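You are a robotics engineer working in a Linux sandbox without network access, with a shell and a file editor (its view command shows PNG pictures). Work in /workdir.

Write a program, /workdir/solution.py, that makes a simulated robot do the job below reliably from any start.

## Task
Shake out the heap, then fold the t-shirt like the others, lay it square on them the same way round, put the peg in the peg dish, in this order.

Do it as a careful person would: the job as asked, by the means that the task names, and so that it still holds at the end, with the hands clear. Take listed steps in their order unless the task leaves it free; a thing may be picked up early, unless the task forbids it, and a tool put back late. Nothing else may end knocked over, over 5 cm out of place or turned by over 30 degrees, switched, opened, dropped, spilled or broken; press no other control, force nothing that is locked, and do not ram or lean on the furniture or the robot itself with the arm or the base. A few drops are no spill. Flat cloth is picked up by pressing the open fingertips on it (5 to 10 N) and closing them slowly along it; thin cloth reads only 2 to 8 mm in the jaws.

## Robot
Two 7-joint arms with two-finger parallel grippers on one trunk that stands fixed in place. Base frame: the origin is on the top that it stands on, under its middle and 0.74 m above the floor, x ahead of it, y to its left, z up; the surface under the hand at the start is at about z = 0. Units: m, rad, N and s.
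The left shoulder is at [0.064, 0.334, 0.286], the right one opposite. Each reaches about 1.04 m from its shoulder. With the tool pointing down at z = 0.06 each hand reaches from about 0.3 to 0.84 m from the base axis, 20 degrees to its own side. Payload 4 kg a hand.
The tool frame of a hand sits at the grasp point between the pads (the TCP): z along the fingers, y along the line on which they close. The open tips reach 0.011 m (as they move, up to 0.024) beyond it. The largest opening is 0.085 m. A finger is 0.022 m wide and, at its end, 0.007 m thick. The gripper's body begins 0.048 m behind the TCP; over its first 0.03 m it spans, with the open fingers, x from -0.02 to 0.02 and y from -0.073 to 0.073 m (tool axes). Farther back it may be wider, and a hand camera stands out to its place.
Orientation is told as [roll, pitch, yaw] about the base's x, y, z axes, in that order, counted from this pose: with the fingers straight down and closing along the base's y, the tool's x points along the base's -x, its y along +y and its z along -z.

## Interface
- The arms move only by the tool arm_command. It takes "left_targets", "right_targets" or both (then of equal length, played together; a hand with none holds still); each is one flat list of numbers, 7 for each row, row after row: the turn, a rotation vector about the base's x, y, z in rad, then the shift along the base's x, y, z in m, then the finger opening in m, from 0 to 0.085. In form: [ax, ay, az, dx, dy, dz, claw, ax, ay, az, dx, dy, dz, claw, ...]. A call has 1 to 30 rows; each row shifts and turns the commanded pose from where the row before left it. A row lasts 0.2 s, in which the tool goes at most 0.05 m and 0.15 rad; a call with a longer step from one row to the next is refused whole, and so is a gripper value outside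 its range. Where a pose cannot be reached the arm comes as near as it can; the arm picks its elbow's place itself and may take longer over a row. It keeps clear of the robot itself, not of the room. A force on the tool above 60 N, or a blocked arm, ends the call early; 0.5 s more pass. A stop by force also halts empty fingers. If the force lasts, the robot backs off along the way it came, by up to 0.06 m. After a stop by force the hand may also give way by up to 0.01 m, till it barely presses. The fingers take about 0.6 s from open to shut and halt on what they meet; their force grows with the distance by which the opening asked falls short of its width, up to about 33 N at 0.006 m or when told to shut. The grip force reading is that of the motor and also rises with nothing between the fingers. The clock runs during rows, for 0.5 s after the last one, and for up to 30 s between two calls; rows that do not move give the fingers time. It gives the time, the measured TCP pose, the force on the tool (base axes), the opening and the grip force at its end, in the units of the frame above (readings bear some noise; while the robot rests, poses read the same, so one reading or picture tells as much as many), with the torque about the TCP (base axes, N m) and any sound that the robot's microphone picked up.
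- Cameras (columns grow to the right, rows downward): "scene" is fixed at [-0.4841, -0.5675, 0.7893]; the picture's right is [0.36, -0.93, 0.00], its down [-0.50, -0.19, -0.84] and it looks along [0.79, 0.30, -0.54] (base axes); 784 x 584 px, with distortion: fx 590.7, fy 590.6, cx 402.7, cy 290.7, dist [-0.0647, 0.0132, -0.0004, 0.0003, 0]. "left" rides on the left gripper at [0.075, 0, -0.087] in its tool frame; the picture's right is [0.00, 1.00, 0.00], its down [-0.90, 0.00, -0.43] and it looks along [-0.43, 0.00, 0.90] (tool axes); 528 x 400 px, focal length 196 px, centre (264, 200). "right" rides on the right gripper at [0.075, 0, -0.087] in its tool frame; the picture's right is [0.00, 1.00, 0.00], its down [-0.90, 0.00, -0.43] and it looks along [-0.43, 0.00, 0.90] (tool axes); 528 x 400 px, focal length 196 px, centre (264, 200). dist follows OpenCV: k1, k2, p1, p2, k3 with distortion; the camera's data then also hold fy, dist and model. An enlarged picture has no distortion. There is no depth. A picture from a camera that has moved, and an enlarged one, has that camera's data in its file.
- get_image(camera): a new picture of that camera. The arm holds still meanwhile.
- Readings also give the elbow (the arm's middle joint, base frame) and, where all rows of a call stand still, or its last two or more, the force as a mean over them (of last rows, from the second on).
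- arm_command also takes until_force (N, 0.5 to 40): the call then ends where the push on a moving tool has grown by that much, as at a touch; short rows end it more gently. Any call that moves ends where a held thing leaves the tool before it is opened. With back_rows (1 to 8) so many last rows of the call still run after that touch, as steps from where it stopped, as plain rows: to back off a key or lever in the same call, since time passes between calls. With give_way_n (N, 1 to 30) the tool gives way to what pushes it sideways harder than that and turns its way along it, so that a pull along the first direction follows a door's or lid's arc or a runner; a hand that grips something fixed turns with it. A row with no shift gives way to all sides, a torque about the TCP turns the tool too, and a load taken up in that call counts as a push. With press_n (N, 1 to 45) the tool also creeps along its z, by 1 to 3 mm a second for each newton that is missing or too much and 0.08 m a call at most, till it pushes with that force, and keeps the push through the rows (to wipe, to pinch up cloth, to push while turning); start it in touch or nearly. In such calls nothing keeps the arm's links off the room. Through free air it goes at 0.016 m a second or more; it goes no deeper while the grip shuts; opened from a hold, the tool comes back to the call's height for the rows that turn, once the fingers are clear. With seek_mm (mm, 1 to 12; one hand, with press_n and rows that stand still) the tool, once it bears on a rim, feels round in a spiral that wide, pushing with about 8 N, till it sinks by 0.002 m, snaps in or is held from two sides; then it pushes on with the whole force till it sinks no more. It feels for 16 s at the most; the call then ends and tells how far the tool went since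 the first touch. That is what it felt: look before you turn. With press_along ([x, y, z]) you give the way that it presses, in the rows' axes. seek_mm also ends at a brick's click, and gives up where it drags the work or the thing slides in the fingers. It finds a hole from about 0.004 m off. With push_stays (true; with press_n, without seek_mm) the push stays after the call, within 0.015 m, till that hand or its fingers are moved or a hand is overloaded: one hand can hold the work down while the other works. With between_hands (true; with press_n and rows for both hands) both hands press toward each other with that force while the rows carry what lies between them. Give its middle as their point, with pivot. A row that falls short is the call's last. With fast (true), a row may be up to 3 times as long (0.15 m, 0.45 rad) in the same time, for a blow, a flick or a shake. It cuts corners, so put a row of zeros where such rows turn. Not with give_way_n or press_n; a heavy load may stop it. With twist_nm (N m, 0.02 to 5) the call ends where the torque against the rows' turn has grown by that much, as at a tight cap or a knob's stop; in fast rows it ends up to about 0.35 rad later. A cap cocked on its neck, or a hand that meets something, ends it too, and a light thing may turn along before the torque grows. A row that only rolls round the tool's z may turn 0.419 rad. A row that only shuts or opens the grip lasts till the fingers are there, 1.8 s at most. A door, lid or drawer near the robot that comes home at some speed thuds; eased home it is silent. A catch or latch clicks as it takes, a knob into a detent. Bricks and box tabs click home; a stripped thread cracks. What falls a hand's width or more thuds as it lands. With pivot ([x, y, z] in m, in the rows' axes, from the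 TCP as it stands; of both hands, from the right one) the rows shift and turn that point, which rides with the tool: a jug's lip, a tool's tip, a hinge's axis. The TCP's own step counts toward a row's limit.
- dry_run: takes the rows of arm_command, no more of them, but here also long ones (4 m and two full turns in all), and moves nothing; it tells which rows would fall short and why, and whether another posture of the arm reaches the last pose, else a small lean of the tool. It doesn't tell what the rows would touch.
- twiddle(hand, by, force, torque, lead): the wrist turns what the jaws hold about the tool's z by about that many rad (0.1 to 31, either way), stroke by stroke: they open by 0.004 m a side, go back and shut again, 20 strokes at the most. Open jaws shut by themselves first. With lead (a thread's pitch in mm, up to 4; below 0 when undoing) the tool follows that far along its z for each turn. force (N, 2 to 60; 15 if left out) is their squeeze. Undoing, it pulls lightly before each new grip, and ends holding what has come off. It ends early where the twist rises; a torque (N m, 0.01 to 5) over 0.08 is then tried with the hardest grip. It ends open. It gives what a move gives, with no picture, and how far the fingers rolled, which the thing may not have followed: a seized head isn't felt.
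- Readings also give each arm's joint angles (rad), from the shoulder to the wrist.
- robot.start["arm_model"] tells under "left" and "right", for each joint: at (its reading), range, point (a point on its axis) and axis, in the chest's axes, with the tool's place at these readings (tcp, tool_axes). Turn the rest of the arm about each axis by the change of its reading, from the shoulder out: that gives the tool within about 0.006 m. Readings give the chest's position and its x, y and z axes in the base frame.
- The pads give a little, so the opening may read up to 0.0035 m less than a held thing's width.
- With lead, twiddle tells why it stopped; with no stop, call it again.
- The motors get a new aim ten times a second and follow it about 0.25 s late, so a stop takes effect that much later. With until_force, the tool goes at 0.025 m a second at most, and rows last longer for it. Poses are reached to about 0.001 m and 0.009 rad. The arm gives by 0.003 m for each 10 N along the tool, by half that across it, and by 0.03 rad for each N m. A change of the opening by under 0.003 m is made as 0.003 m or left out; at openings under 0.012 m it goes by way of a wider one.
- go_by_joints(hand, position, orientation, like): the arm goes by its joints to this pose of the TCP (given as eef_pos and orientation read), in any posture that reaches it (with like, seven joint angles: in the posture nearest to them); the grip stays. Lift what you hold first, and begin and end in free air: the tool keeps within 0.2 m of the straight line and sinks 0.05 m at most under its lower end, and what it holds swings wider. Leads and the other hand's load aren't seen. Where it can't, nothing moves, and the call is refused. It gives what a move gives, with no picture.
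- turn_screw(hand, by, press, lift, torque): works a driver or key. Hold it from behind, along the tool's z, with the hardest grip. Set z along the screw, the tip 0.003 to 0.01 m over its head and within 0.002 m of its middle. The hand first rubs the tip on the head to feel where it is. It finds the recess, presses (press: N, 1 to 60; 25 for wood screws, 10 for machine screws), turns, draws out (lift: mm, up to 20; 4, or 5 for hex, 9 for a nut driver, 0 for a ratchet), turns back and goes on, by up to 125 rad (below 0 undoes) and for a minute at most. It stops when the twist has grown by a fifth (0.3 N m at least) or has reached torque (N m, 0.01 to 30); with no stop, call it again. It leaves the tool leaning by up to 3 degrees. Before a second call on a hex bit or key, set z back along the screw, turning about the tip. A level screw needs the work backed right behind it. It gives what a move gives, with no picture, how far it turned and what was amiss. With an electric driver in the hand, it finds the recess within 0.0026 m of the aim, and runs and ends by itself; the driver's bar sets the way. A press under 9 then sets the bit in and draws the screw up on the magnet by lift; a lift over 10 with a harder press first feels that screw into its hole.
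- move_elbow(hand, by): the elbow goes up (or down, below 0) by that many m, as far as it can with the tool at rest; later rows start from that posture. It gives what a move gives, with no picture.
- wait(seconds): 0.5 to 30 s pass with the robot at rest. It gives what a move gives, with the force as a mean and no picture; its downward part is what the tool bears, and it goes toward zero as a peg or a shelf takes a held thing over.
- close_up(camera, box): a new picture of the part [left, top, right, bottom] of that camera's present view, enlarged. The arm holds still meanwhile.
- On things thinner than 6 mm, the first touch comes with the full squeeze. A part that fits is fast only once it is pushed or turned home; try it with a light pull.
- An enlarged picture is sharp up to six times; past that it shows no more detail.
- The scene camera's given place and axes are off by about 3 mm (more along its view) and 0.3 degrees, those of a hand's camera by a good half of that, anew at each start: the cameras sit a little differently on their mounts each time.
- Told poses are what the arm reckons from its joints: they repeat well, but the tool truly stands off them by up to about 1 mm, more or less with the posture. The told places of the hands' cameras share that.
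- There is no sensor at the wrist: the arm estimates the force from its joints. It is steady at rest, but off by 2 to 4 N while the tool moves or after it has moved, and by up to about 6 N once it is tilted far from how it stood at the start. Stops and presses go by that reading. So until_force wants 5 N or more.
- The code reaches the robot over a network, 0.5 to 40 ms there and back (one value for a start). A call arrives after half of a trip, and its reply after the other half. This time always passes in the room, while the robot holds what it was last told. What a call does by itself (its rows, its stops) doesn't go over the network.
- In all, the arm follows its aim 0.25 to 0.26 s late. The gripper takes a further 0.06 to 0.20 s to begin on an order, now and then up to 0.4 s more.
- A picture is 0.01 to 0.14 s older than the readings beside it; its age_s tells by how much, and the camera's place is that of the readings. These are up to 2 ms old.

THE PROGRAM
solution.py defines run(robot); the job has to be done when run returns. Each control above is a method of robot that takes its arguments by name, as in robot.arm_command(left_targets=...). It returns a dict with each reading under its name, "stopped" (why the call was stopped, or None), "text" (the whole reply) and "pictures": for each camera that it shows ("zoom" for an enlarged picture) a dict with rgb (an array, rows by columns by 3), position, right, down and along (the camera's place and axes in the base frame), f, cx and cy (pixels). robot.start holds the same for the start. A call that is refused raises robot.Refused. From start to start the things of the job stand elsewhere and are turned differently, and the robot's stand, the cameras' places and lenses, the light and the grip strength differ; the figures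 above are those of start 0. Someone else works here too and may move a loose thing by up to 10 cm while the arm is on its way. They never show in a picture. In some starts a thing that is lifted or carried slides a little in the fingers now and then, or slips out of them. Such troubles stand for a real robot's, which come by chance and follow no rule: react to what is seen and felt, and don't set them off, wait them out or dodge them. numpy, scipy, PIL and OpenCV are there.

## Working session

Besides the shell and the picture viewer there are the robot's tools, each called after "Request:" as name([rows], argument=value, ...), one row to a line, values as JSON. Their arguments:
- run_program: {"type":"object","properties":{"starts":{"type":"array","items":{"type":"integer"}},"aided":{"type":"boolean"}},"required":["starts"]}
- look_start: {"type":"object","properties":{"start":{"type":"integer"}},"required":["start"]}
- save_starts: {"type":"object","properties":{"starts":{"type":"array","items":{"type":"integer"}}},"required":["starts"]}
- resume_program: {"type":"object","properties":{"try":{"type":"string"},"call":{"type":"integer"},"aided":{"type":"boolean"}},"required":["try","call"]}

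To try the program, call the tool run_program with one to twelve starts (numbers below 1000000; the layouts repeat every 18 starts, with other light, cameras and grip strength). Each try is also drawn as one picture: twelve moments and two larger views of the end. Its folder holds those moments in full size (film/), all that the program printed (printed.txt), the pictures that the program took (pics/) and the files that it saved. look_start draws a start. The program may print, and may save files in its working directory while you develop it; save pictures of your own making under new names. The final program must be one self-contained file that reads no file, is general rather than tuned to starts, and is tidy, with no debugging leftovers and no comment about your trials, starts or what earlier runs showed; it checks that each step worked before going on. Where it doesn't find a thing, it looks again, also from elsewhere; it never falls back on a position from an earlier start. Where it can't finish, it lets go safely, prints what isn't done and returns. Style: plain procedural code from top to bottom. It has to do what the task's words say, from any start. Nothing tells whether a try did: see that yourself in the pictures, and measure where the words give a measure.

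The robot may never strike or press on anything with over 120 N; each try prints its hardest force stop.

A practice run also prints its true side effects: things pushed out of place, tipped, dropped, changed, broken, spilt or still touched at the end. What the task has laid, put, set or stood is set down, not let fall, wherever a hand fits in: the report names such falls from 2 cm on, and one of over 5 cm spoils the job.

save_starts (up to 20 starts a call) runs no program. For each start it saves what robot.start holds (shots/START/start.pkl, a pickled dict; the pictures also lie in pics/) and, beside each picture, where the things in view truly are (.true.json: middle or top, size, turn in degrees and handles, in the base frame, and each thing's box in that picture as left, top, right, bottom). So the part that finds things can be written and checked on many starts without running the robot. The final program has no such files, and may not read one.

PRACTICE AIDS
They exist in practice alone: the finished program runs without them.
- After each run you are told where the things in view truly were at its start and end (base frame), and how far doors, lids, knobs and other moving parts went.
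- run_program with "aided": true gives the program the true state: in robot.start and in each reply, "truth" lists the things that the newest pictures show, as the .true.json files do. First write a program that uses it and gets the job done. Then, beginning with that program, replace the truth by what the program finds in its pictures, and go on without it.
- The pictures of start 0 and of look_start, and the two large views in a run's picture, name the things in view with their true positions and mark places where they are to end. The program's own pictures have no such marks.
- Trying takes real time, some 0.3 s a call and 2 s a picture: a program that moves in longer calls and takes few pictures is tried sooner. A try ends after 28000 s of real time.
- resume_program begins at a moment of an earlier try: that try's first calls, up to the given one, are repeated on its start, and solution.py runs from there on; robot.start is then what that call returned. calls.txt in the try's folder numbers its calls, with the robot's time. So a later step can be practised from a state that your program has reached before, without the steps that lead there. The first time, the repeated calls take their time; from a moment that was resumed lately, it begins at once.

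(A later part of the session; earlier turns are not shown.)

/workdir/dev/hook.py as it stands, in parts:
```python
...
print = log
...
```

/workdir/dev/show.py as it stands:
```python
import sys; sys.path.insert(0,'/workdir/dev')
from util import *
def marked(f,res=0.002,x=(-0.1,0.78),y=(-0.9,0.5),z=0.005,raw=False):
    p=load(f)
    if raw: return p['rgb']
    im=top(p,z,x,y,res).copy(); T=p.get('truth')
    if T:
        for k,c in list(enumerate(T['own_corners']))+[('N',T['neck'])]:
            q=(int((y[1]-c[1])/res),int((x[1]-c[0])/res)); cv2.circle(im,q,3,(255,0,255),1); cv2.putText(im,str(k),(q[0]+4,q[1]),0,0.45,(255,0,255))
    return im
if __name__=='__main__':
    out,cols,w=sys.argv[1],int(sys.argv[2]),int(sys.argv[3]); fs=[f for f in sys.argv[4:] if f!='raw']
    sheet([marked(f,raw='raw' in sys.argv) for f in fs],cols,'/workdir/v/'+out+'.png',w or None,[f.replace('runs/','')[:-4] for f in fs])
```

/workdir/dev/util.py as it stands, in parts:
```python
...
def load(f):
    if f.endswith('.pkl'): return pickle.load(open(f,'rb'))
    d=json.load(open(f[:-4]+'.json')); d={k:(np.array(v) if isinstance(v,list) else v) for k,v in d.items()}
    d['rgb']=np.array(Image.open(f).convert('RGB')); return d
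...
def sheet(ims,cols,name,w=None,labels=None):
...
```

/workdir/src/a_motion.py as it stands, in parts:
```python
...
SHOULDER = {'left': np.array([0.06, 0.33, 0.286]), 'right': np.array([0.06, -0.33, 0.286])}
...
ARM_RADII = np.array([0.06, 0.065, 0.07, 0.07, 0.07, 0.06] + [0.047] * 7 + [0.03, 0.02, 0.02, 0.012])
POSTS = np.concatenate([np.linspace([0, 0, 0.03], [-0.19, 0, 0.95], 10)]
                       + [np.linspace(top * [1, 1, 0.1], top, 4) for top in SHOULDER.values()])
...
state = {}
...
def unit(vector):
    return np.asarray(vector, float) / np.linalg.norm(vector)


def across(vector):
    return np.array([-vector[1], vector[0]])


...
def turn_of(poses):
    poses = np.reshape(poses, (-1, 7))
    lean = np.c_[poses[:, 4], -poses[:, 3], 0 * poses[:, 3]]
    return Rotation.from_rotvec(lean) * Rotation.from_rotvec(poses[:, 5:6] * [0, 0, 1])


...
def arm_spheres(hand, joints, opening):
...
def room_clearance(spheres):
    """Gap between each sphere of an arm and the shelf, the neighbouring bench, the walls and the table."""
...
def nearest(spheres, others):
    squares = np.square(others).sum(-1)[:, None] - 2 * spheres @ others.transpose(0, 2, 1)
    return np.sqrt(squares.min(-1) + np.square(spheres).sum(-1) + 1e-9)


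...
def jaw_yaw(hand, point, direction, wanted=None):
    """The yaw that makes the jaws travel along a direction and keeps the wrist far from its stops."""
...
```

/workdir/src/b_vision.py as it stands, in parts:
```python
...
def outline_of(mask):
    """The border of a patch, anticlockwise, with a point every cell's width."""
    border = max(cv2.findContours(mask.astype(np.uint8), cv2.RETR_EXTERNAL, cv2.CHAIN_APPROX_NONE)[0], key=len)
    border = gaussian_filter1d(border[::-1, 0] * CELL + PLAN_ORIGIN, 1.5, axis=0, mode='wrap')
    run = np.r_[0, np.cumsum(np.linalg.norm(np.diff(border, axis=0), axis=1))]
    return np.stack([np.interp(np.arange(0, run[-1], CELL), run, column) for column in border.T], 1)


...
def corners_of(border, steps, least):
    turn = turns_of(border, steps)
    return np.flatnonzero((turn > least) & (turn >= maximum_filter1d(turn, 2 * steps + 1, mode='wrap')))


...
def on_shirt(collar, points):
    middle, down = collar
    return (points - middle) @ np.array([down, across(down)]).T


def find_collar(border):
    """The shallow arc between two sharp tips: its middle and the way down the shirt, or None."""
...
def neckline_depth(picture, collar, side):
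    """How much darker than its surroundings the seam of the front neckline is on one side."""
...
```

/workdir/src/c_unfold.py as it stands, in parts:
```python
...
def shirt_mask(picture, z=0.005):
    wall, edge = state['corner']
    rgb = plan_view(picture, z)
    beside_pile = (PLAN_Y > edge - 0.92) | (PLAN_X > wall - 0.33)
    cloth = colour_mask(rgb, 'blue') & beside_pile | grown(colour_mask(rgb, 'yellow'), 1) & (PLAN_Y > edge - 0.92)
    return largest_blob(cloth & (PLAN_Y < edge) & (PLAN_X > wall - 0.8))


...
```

View /workdir/v/a.png

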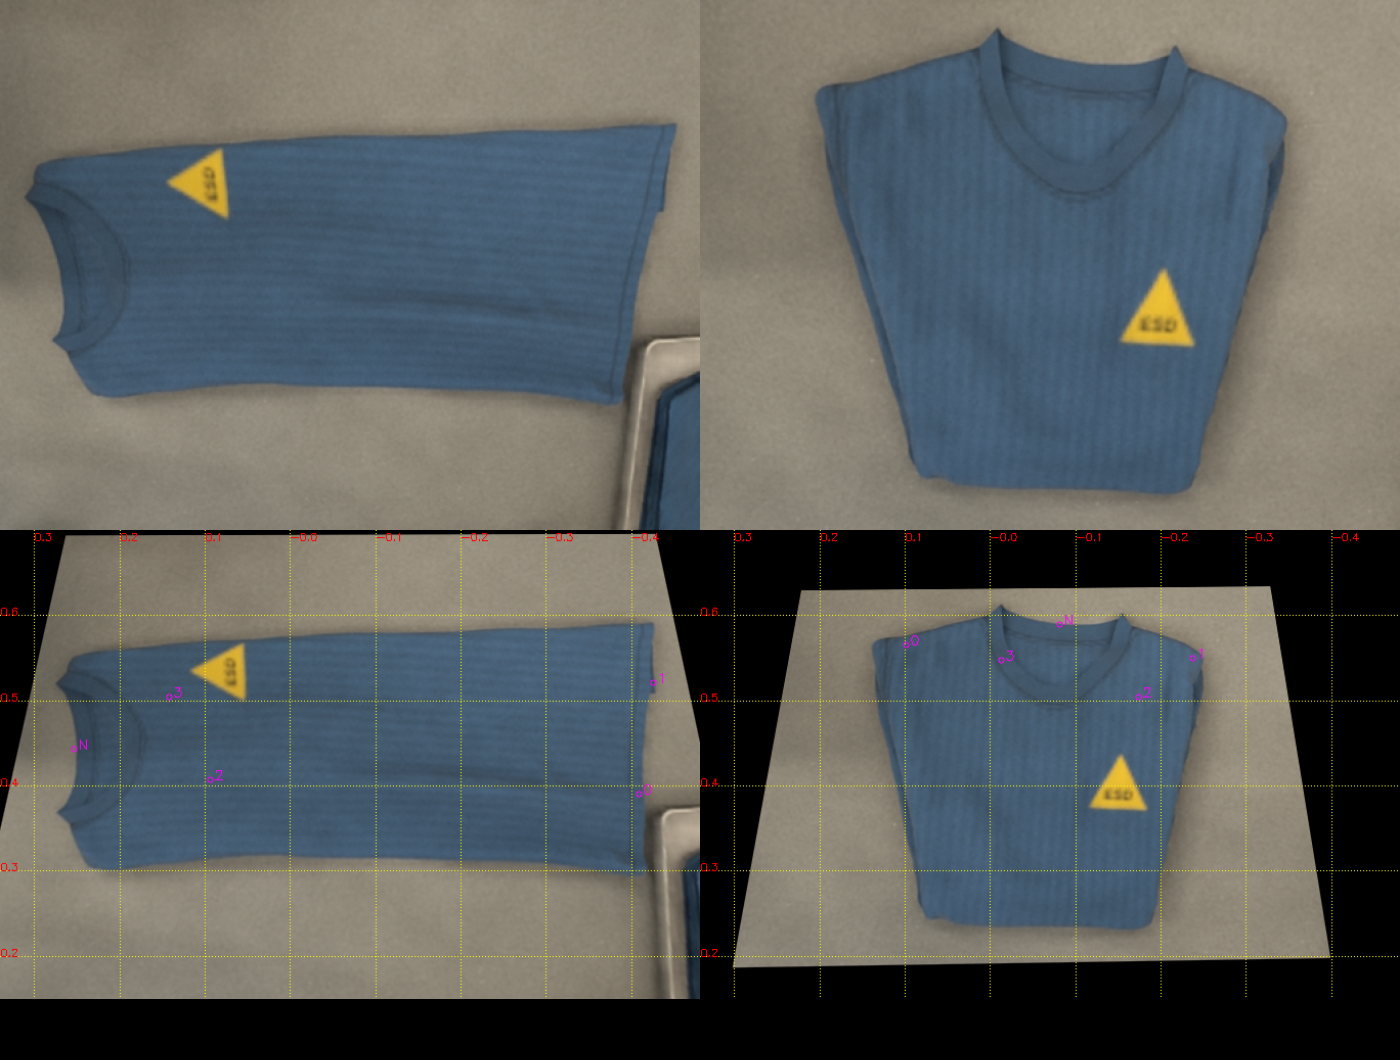

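```bash
cd /workdir; cat > dev/m6.py <<'E'
import sys,os; sys.path.insert(0,'/workdir/dev'); from mock import *
exec(open('/workdir/src/a_motion.py').read())
np.set_printoptions(precision=2,suppress=True,linewidth=220)
from scipy.optimize import minimize
def body(h,p,lean,yaw,psi):
    T=turn_of(np.r_[p,lean,yaw,0]).as_matrix()[0]@kin.R0; q=kin.aik(h,np.array(p),T,psi); w=p-0.3095*T[:,2]
    return q,arm_spheres(h,q[None],np.array([0.06]))[0],np.linalg.norm(w-SHOULDER[h])
def best(pl,pr,travel,maxlean=0.7):
    n=across(unit(travel)); out=None
    def geo(v):
        ql,sl,dl=body('left',np.r_[pl,0.025],v[0]*n,jaw_yaw('left',pl,travel),v[1]); qr,sr,dr=body('right',np.r_[pr,0.025],v[2]*n,jaw_yaw('right',pr,travel),v[3])
        gap=(np.linalg.norm(sl[:,None]-sr,axis=-1)-ARM_RADII[:,None]-0.045).min()-0.025
        post=min((nearest(s[None],POSTS[None])[0]-ARM_RADII)[4:].min() for s in (sl,sr))-0.06
        return np.array([gap,room_clearance(sl)[:-3].min(),room_clearance(sr)[:-3].min(),post,0.75-max(dl,dr),min(dl,dr)-0.24])
    rng=np.random.default_rng(0); V=rng.uniform(-1,1,(250,4))*[maxlean,1,maxlean,0.7]; s=[geo(v).min() for v in V]; v=V[np.argmax(s)]
    r=minimize(lambda v:-geo(np.clip(v,[-maxlean,-1.2]*2,[maxlean,1.2]*2)).min()+0.004*v@v,v,method='Nelder-Mead',options=dict(maxfev=150))
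    return f"{geo(r.x).min():.3f}{'galprs'[geo(r.x).argmin()]}{r.x.round(1)}"
for wall in (0.64,0.74):
  state['corner']=np.array([wall,0.43]); c=min(wall-0.06,0.62)-0.143
  for name,s in (('left far',1),('left near',-1)):
    for travel in ([0,1],[1,0]):
        print(wall,name,'jaws',travel,*[f'\n    y={y} '+best(np.array([c+s*0.125,y]),np.array([c-s*0.125,y]),travel) for y in (0.16,0.0,-0.15,-0.3,-0.43)])
E
python dev/m6.py | paste -sd' ' | sed 's/ 0\.[67]4 /\n&/g; s/  */ /g'; python dev/show.py a 4 400 runs/010_start2[037]/p*_look_rightz.pkl
```

```text
0.64 left far jaws [0, 1] y=0.16 -0.017a[-0.1 -0.5 -0.5 0.1] y=0.0 0.028a[-0.5 -0.2 -0.5 -0.4] y=-0.15 0.017g[-0.4 -0. -0.2 0.7] y=-0.3 0.006r[-0.4 0.9 -0. 0.4] y=-0.43 -0.068r[-0.7 -0. -0. 0. ]
 0.64 left far jaws [1, 0] y=0.16 0.004g[ 0.2 -0.6 0.6 0.3] y=0.0 0.017a[-0.2 -0.8 0.2 -0.3] y=-0.15 0.024a[-0.7 -1. 0.2 -0.1] y=-0.3 0.024s[-0.7 -0.8 -0.1 -0. ] y=-0.43 -0.003r[-0.7 0. 0. -0. ]
 0.64 left near jaws [0, 1] y=0.16 0.008s[-0.2 -0.1 -0.5 -0.2] y=0.0 0.040l[-0.7 0.4 -0.6 -0.1] y=-0.15 0.054g[-0.6 0.3 -0.7 -0.3] y=-0.3 0.027l[-0.1 -0. -0.5 -0.6] y=-0.43 -0.021g[-0.5 0.3 -0.3 -0.1]
 0.64 left near jaws [1, 0] y=0.16 0.024l[ 0.2 -0. 0.7 0. ] y=0.0 0.024l[ 0. -0.1 0.7 0. ] y=-0.15 0.024l[-0. 0. 0.7 0. ] y=-0.3 0.024l[-0.2 -0. 0.7 -0.1] y=-0.43 0.024l[-0.3 -0.2 0.7 -0.1]
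 0.74 left far jaws [0, 1] y=0.16 -0.017a[ 0.1 -0.7 -0.6 0.2] y=0.0 0.067a[-0.3 -0.2 -0.6 -0.5] y=-0.15 0.047a[-0.1 -0.1 -0.2 -0.1] y=-0.3 -0.001g[-0.4 -0. -0.2 0. ] y=-0.43 -0.084r[-0.7 -0. -0. 0. ]
 0.74 left far jaws [1, 0] y=0.16 0.059a[ 0.3 -0.6 0.7 -0.3] y=0.0 0.075g[-0.2 -0.8 0.7 0. ] y=-0.15 0.070a[-0.8 -0.9 0.2 -0.5] y=-0.3 0.057r[-0.7 -0.5 -0.1 -0.2] y=-0.43 -0.030r[-0.7 0. 0. -0. ]
 0.74 left near jaws [0, 1] y=0.16 0.022l[-0.3 0.2 -0.5 -0. ] y=0.0 0.079l[-0.7 0.1 -0.4 -0.1] y=-0.15 0.079l[-0.7 0. -0.4 -0.3] y=-0.3 0.051g[-0. 0.1 -0.2 -0.2] y=-0.43 -0.017r[-0.7 0. -0.1 -0.3]
 0.74 left near jaws [1, 0] y=0.16 0.069g[ 0.3 -0.3 0.7 -0.1] y=0.0 0.075a[-0.2 -0.2 0.7 -0.2] y=-0.15 0.083g[-0.7 -0.2 0.7 0. ] y=-0.3 0.083g[-0.7 -0. 0.7 -0.1] y=-0.43 0.079g[-0.7 0.1 0.5 0. ]
```

View /workdir/v/a.png

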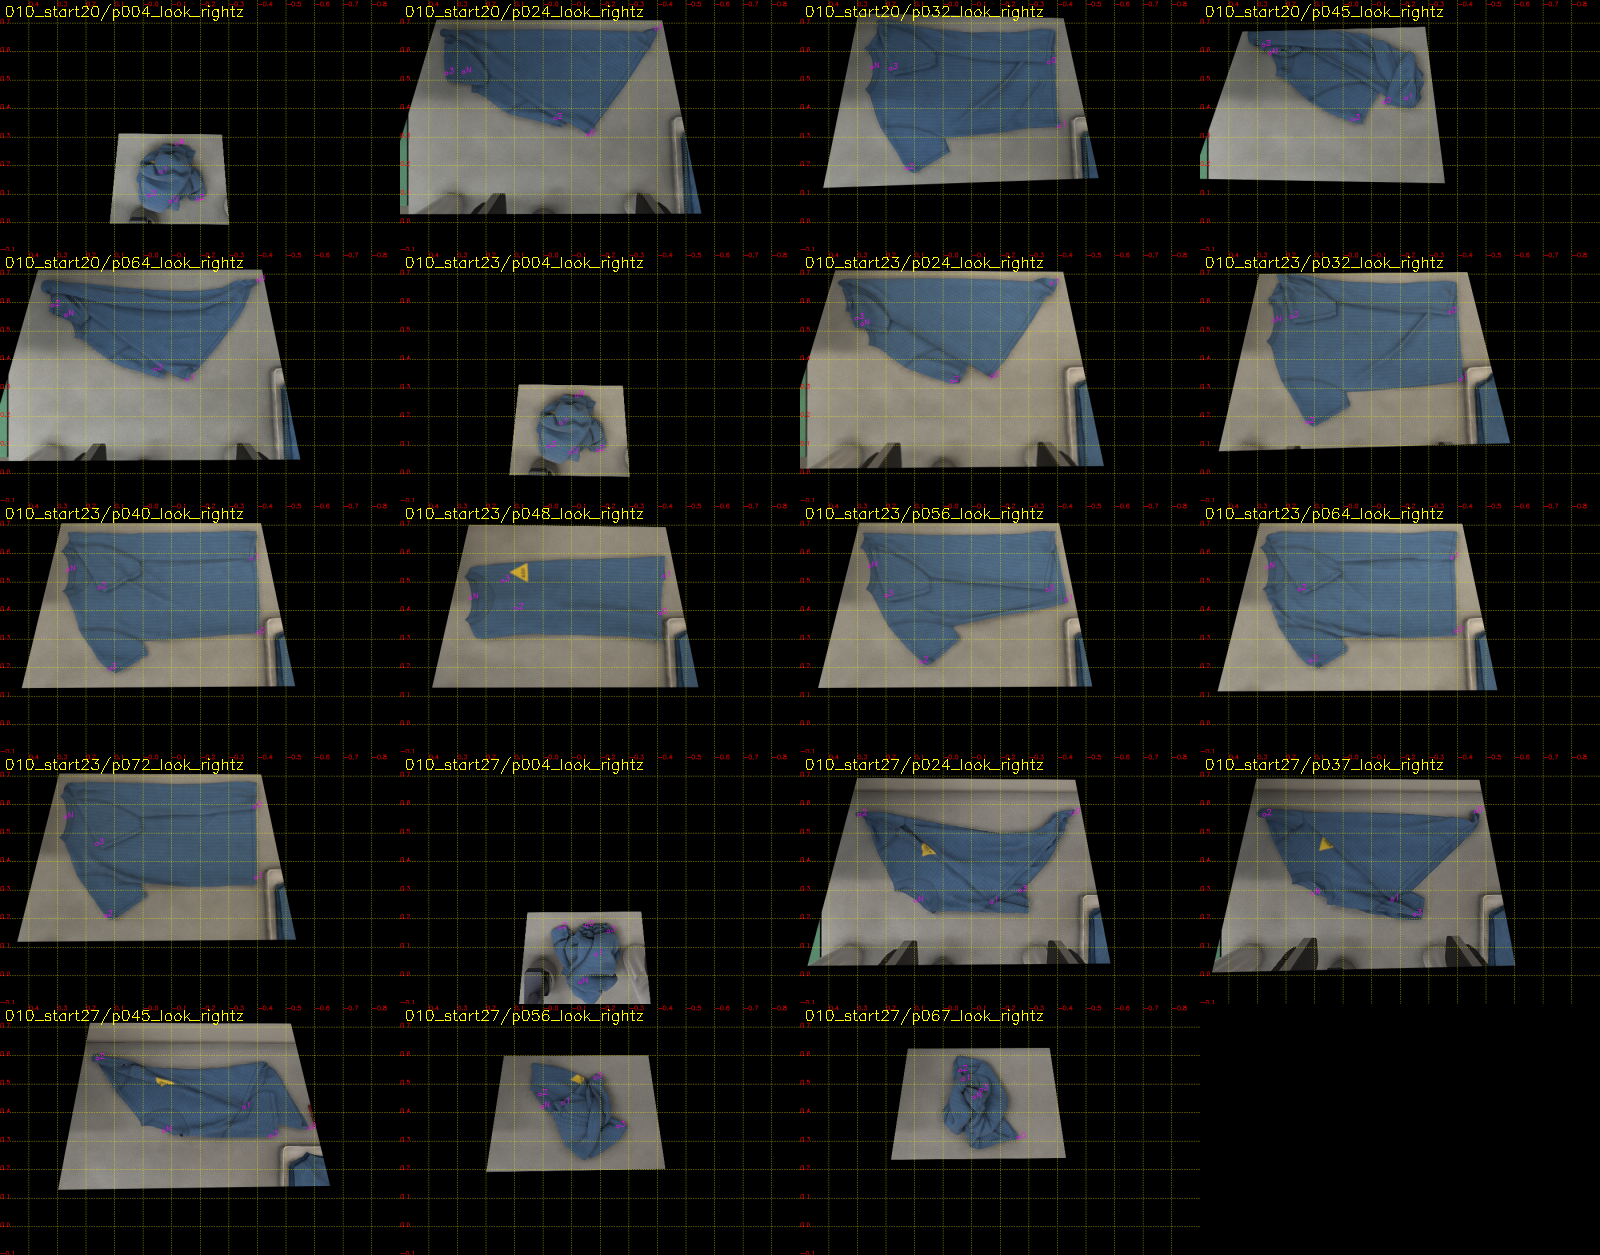

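```bash
cd /workdir; cat > dev/t8.py <<'E'
import sys; sys.path.insert(0,'/workdir/dev')
from util import *
exec(''.join(open('/workdir/src/'+f).read() for f in ('a_motion.py','b_vision.py','c_unfold.py')))
np.set_printoptions(precision=3,suppress=True,linewidth=220)
for f in sys.argv[1:]:
    p=load(f); state['corner']=p['corner']; m=shirt_mask(p); b=outline_of(m); c=find_collar(b)
    if not c: print(f,'no collar'); continue
    P=on_shirt(c,b); print(f[5:],c[0],c[1],'neck',[round(float(neckline_depth(p,c,s)),3) for s in (1,-1)])
    A=np.arange(0.07,0.67,0.06)
    print('  b+',np.array([P[abs(P[:,0]-a)<0.004,1].max(initial=0) for a in A])); print('  b-',np.array([P[abs(P[:,0]-a)<0.004,1].min(initial=0) for a in A]))
    print('  corners',P[corners_of(b,10,0.7)].round(3).tolist())
E
python dev/t8.py runs/010_start23/p0{32,40,48,64,72}_look_rightz.pkl runs/010_start20/p032_look_rightz.pkl runs/010_start25/p0{48,56,64}_look_rightz.pkl 2>&1; python - <<'E'
import sys; sys.path.insert(0,'/workdir/dev')
from show import *
d='runs/010_start23/'
sheet([marked(d+f,0.001,(0.12,0.72),(-0.48,0.34)) for f in ('p040_look_rightz.pkl','p072_look_rightz.pkl')]+[marked('runs/011_start23/p058_x_right.pkl',0.001,(-0.05,0.6),(-0.95,-0.3),0.043),load('runs/011_start23/p058_x_right.pkl')['rgb']],2,'v/a.png',700)
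E
```

```text
010_start23/p032_look_rightz.pkl [0.533 0.262] [-0.028 -1.   ] neck [-0.007, -0.013]
  b+ [0.172 0.164 0.154 0.149 0.146 0.146 0.146 0.149 0.155 0.159 0.008]
  b- [-0.236 -0.333 -0.352 -0.315 -0.234 -0.229 -0.223 -0.215 -0.208 -0.2   -0.19 ]
  corners [[0.652, 0.155], [0.028, 0.168], [-0.001, 0.074], [0.0, -0.068], [0.168, -0.362], [0.291, -0.285], [0.687, -0.182]]
010_start23/p040_look_rightz.pkl [0.537 0.278] [ 0.043 -0.999] neck [0.001, 0.068]
  b+ [0.133 0.13  0.126 0.121 0.122 0.12  0.117 0.117 0.116 0.116 0.11 ]
  b- [-0.252 -0.341 -0.353 -0.323 -0.252 -0.252 -0.249 -0.248 -0.244 -0.243 -0.242]
  corners [[0.677, 0.108], [0.025, 0.133], [-0.0, 0.07], [-0.0, -0.07], [0.17, -0.361], [0.279, -0.301], [0.673, -0.241]]
010_start23/p048_look_rightz.pkl [0.444 0.268] [ 0.013 -1.   ] neck [0.058, 0.057]
  b+ [0.113 0.119 0.122 0.126 0.128 0.129 0.129 0.132 0.133 0.133 0.135]
  b- [-0.142 -0.135 -0.129 -0.127 -0.132 -0.133 -0.135 -0.138 -0.141 -0.148 -0.157]
  corners [[0.693, 0.135], [0.018, 0.106], [0.0, 0.076], [0.0, -0.076], [0.034, -0.138], [0.68, -0.154]]
010_start23/p064_look_rightz.pkl [0.548 0.28 ] [ 0.066 -0.998] neck [-0.008, 0.023]
  b+ [0.123 0.118 0.114 0.108 0.106 0.1   0.096 0.09  0.088 0.089 0.084]
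  b- [-0.263 -0.344 -0.352 -0.323 -0.261 -0.267 -0.269 -0.275 -0.277 -0.279 -0.146]
  corners [[0.686, 0.078], [0.024, 0.112], [-0.0, 0.073], [-0.0, -0.073], [0.169, -0.362], [0.272, -0.307], [0.658, -0.277]]
010_start23/p072_look_rightz.pkl [0.557 0.286] [-0.016 -1.   ] neck [0.007, -0.006]
  b+ [0.119 0.123 0.122 0.121 0.121 0.12  0.119 0.122 0.127 0.132 0.13 ]
  b- [-0.226 -0.309 -0.356 -0.317 -0.229 -0.232 -0.236 -0.236 -0.235 -0.23  -0.227]
  corners [[0.679, 0.127], [0.021, 0.116], [-0.0, 0.073], [-0.0, -0.073], [0.18, -0.356], [0.298, -0.276], [0.685, -0.225]]
010_start20/p032_look_rightz.pkl [0.54 0.27] [ 0.015 -1.   ] neck [-0.009, -0.011]
  b+ [0.17  0.16  0.143 0.132 0.127 0.12  0.122 0.119 0.122 0.13  0.   ]
  b- [-0.245 -0.346 -0.355 -0.32  -0.245 -0.239 -0.233 -0.227 -0.218 -0.215 -0.212]
  corners [[0.677, -0.208], [0.662, 0.124], [0.047, 0.17], [-0.0, 0.07], [0.0, -0.072], [0.162, -0.368], [0.285, -0.295]]
010_start25/p048_look_rightz.pkl [0.562 0.244] [-0.055 -0.998] neck [-0.004, -0.009]
  b+ [0.123 0.127 0.127 0.128 0.133 0.137 0.14  0.143 0.149 0.152 0.157]
  b- [-0.215 -0.297 -0.353 -0.32  -0.274 -0.224 -0.225 -0.223 -0.222 -0.221 -0.215]
  corners [[0.682, 0.157], [0.012, 0.113], [0.0, 0.07], [0.0, -0.07], [0.194, -0.353], [0.306, -0.274], [0.697, -0.212]]
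010_start25/p056_look_rightz.pkl [0.548 0.237] [ 0.081 -0.997] neck [0.02, 0.027]
  b+ [0.131 0.126 0.119 0.11  0.106 0.099 0.092 0.086 0.082 0.079 0.074]
  b- [-0.261 -0.343 -0.359 -0.328 -0.268 -0.275 -0.282 -0.289 -0.294 -0.297 -0.265]
  corners [[0.693, 0.068], [0.033, 0.129], [0.0, 0.074], [0.0, -0.074], [0.172, -0.367], [0.275, -0.31], [0.662, -0.299]]
010_start25/p064_look_rightz.pkl [0.425 0.216] [ 0.096 -0.995] neck [0.108, 0.012]
  b+ [0.132 0.129 0.125 0.123 0.124 0.124 0.117 0.109 0.103 0.103 0.099]
  b- [-0.141 -0.139 -0.138 -0.14  -0.146 -0.151 -0.154 -0.159 -0.166 -0.177 -0.187]
  corners [[0.696, 0.095], [-0.0, 0.071], [0.0, -0.069], [0.666, -0.189]]
```

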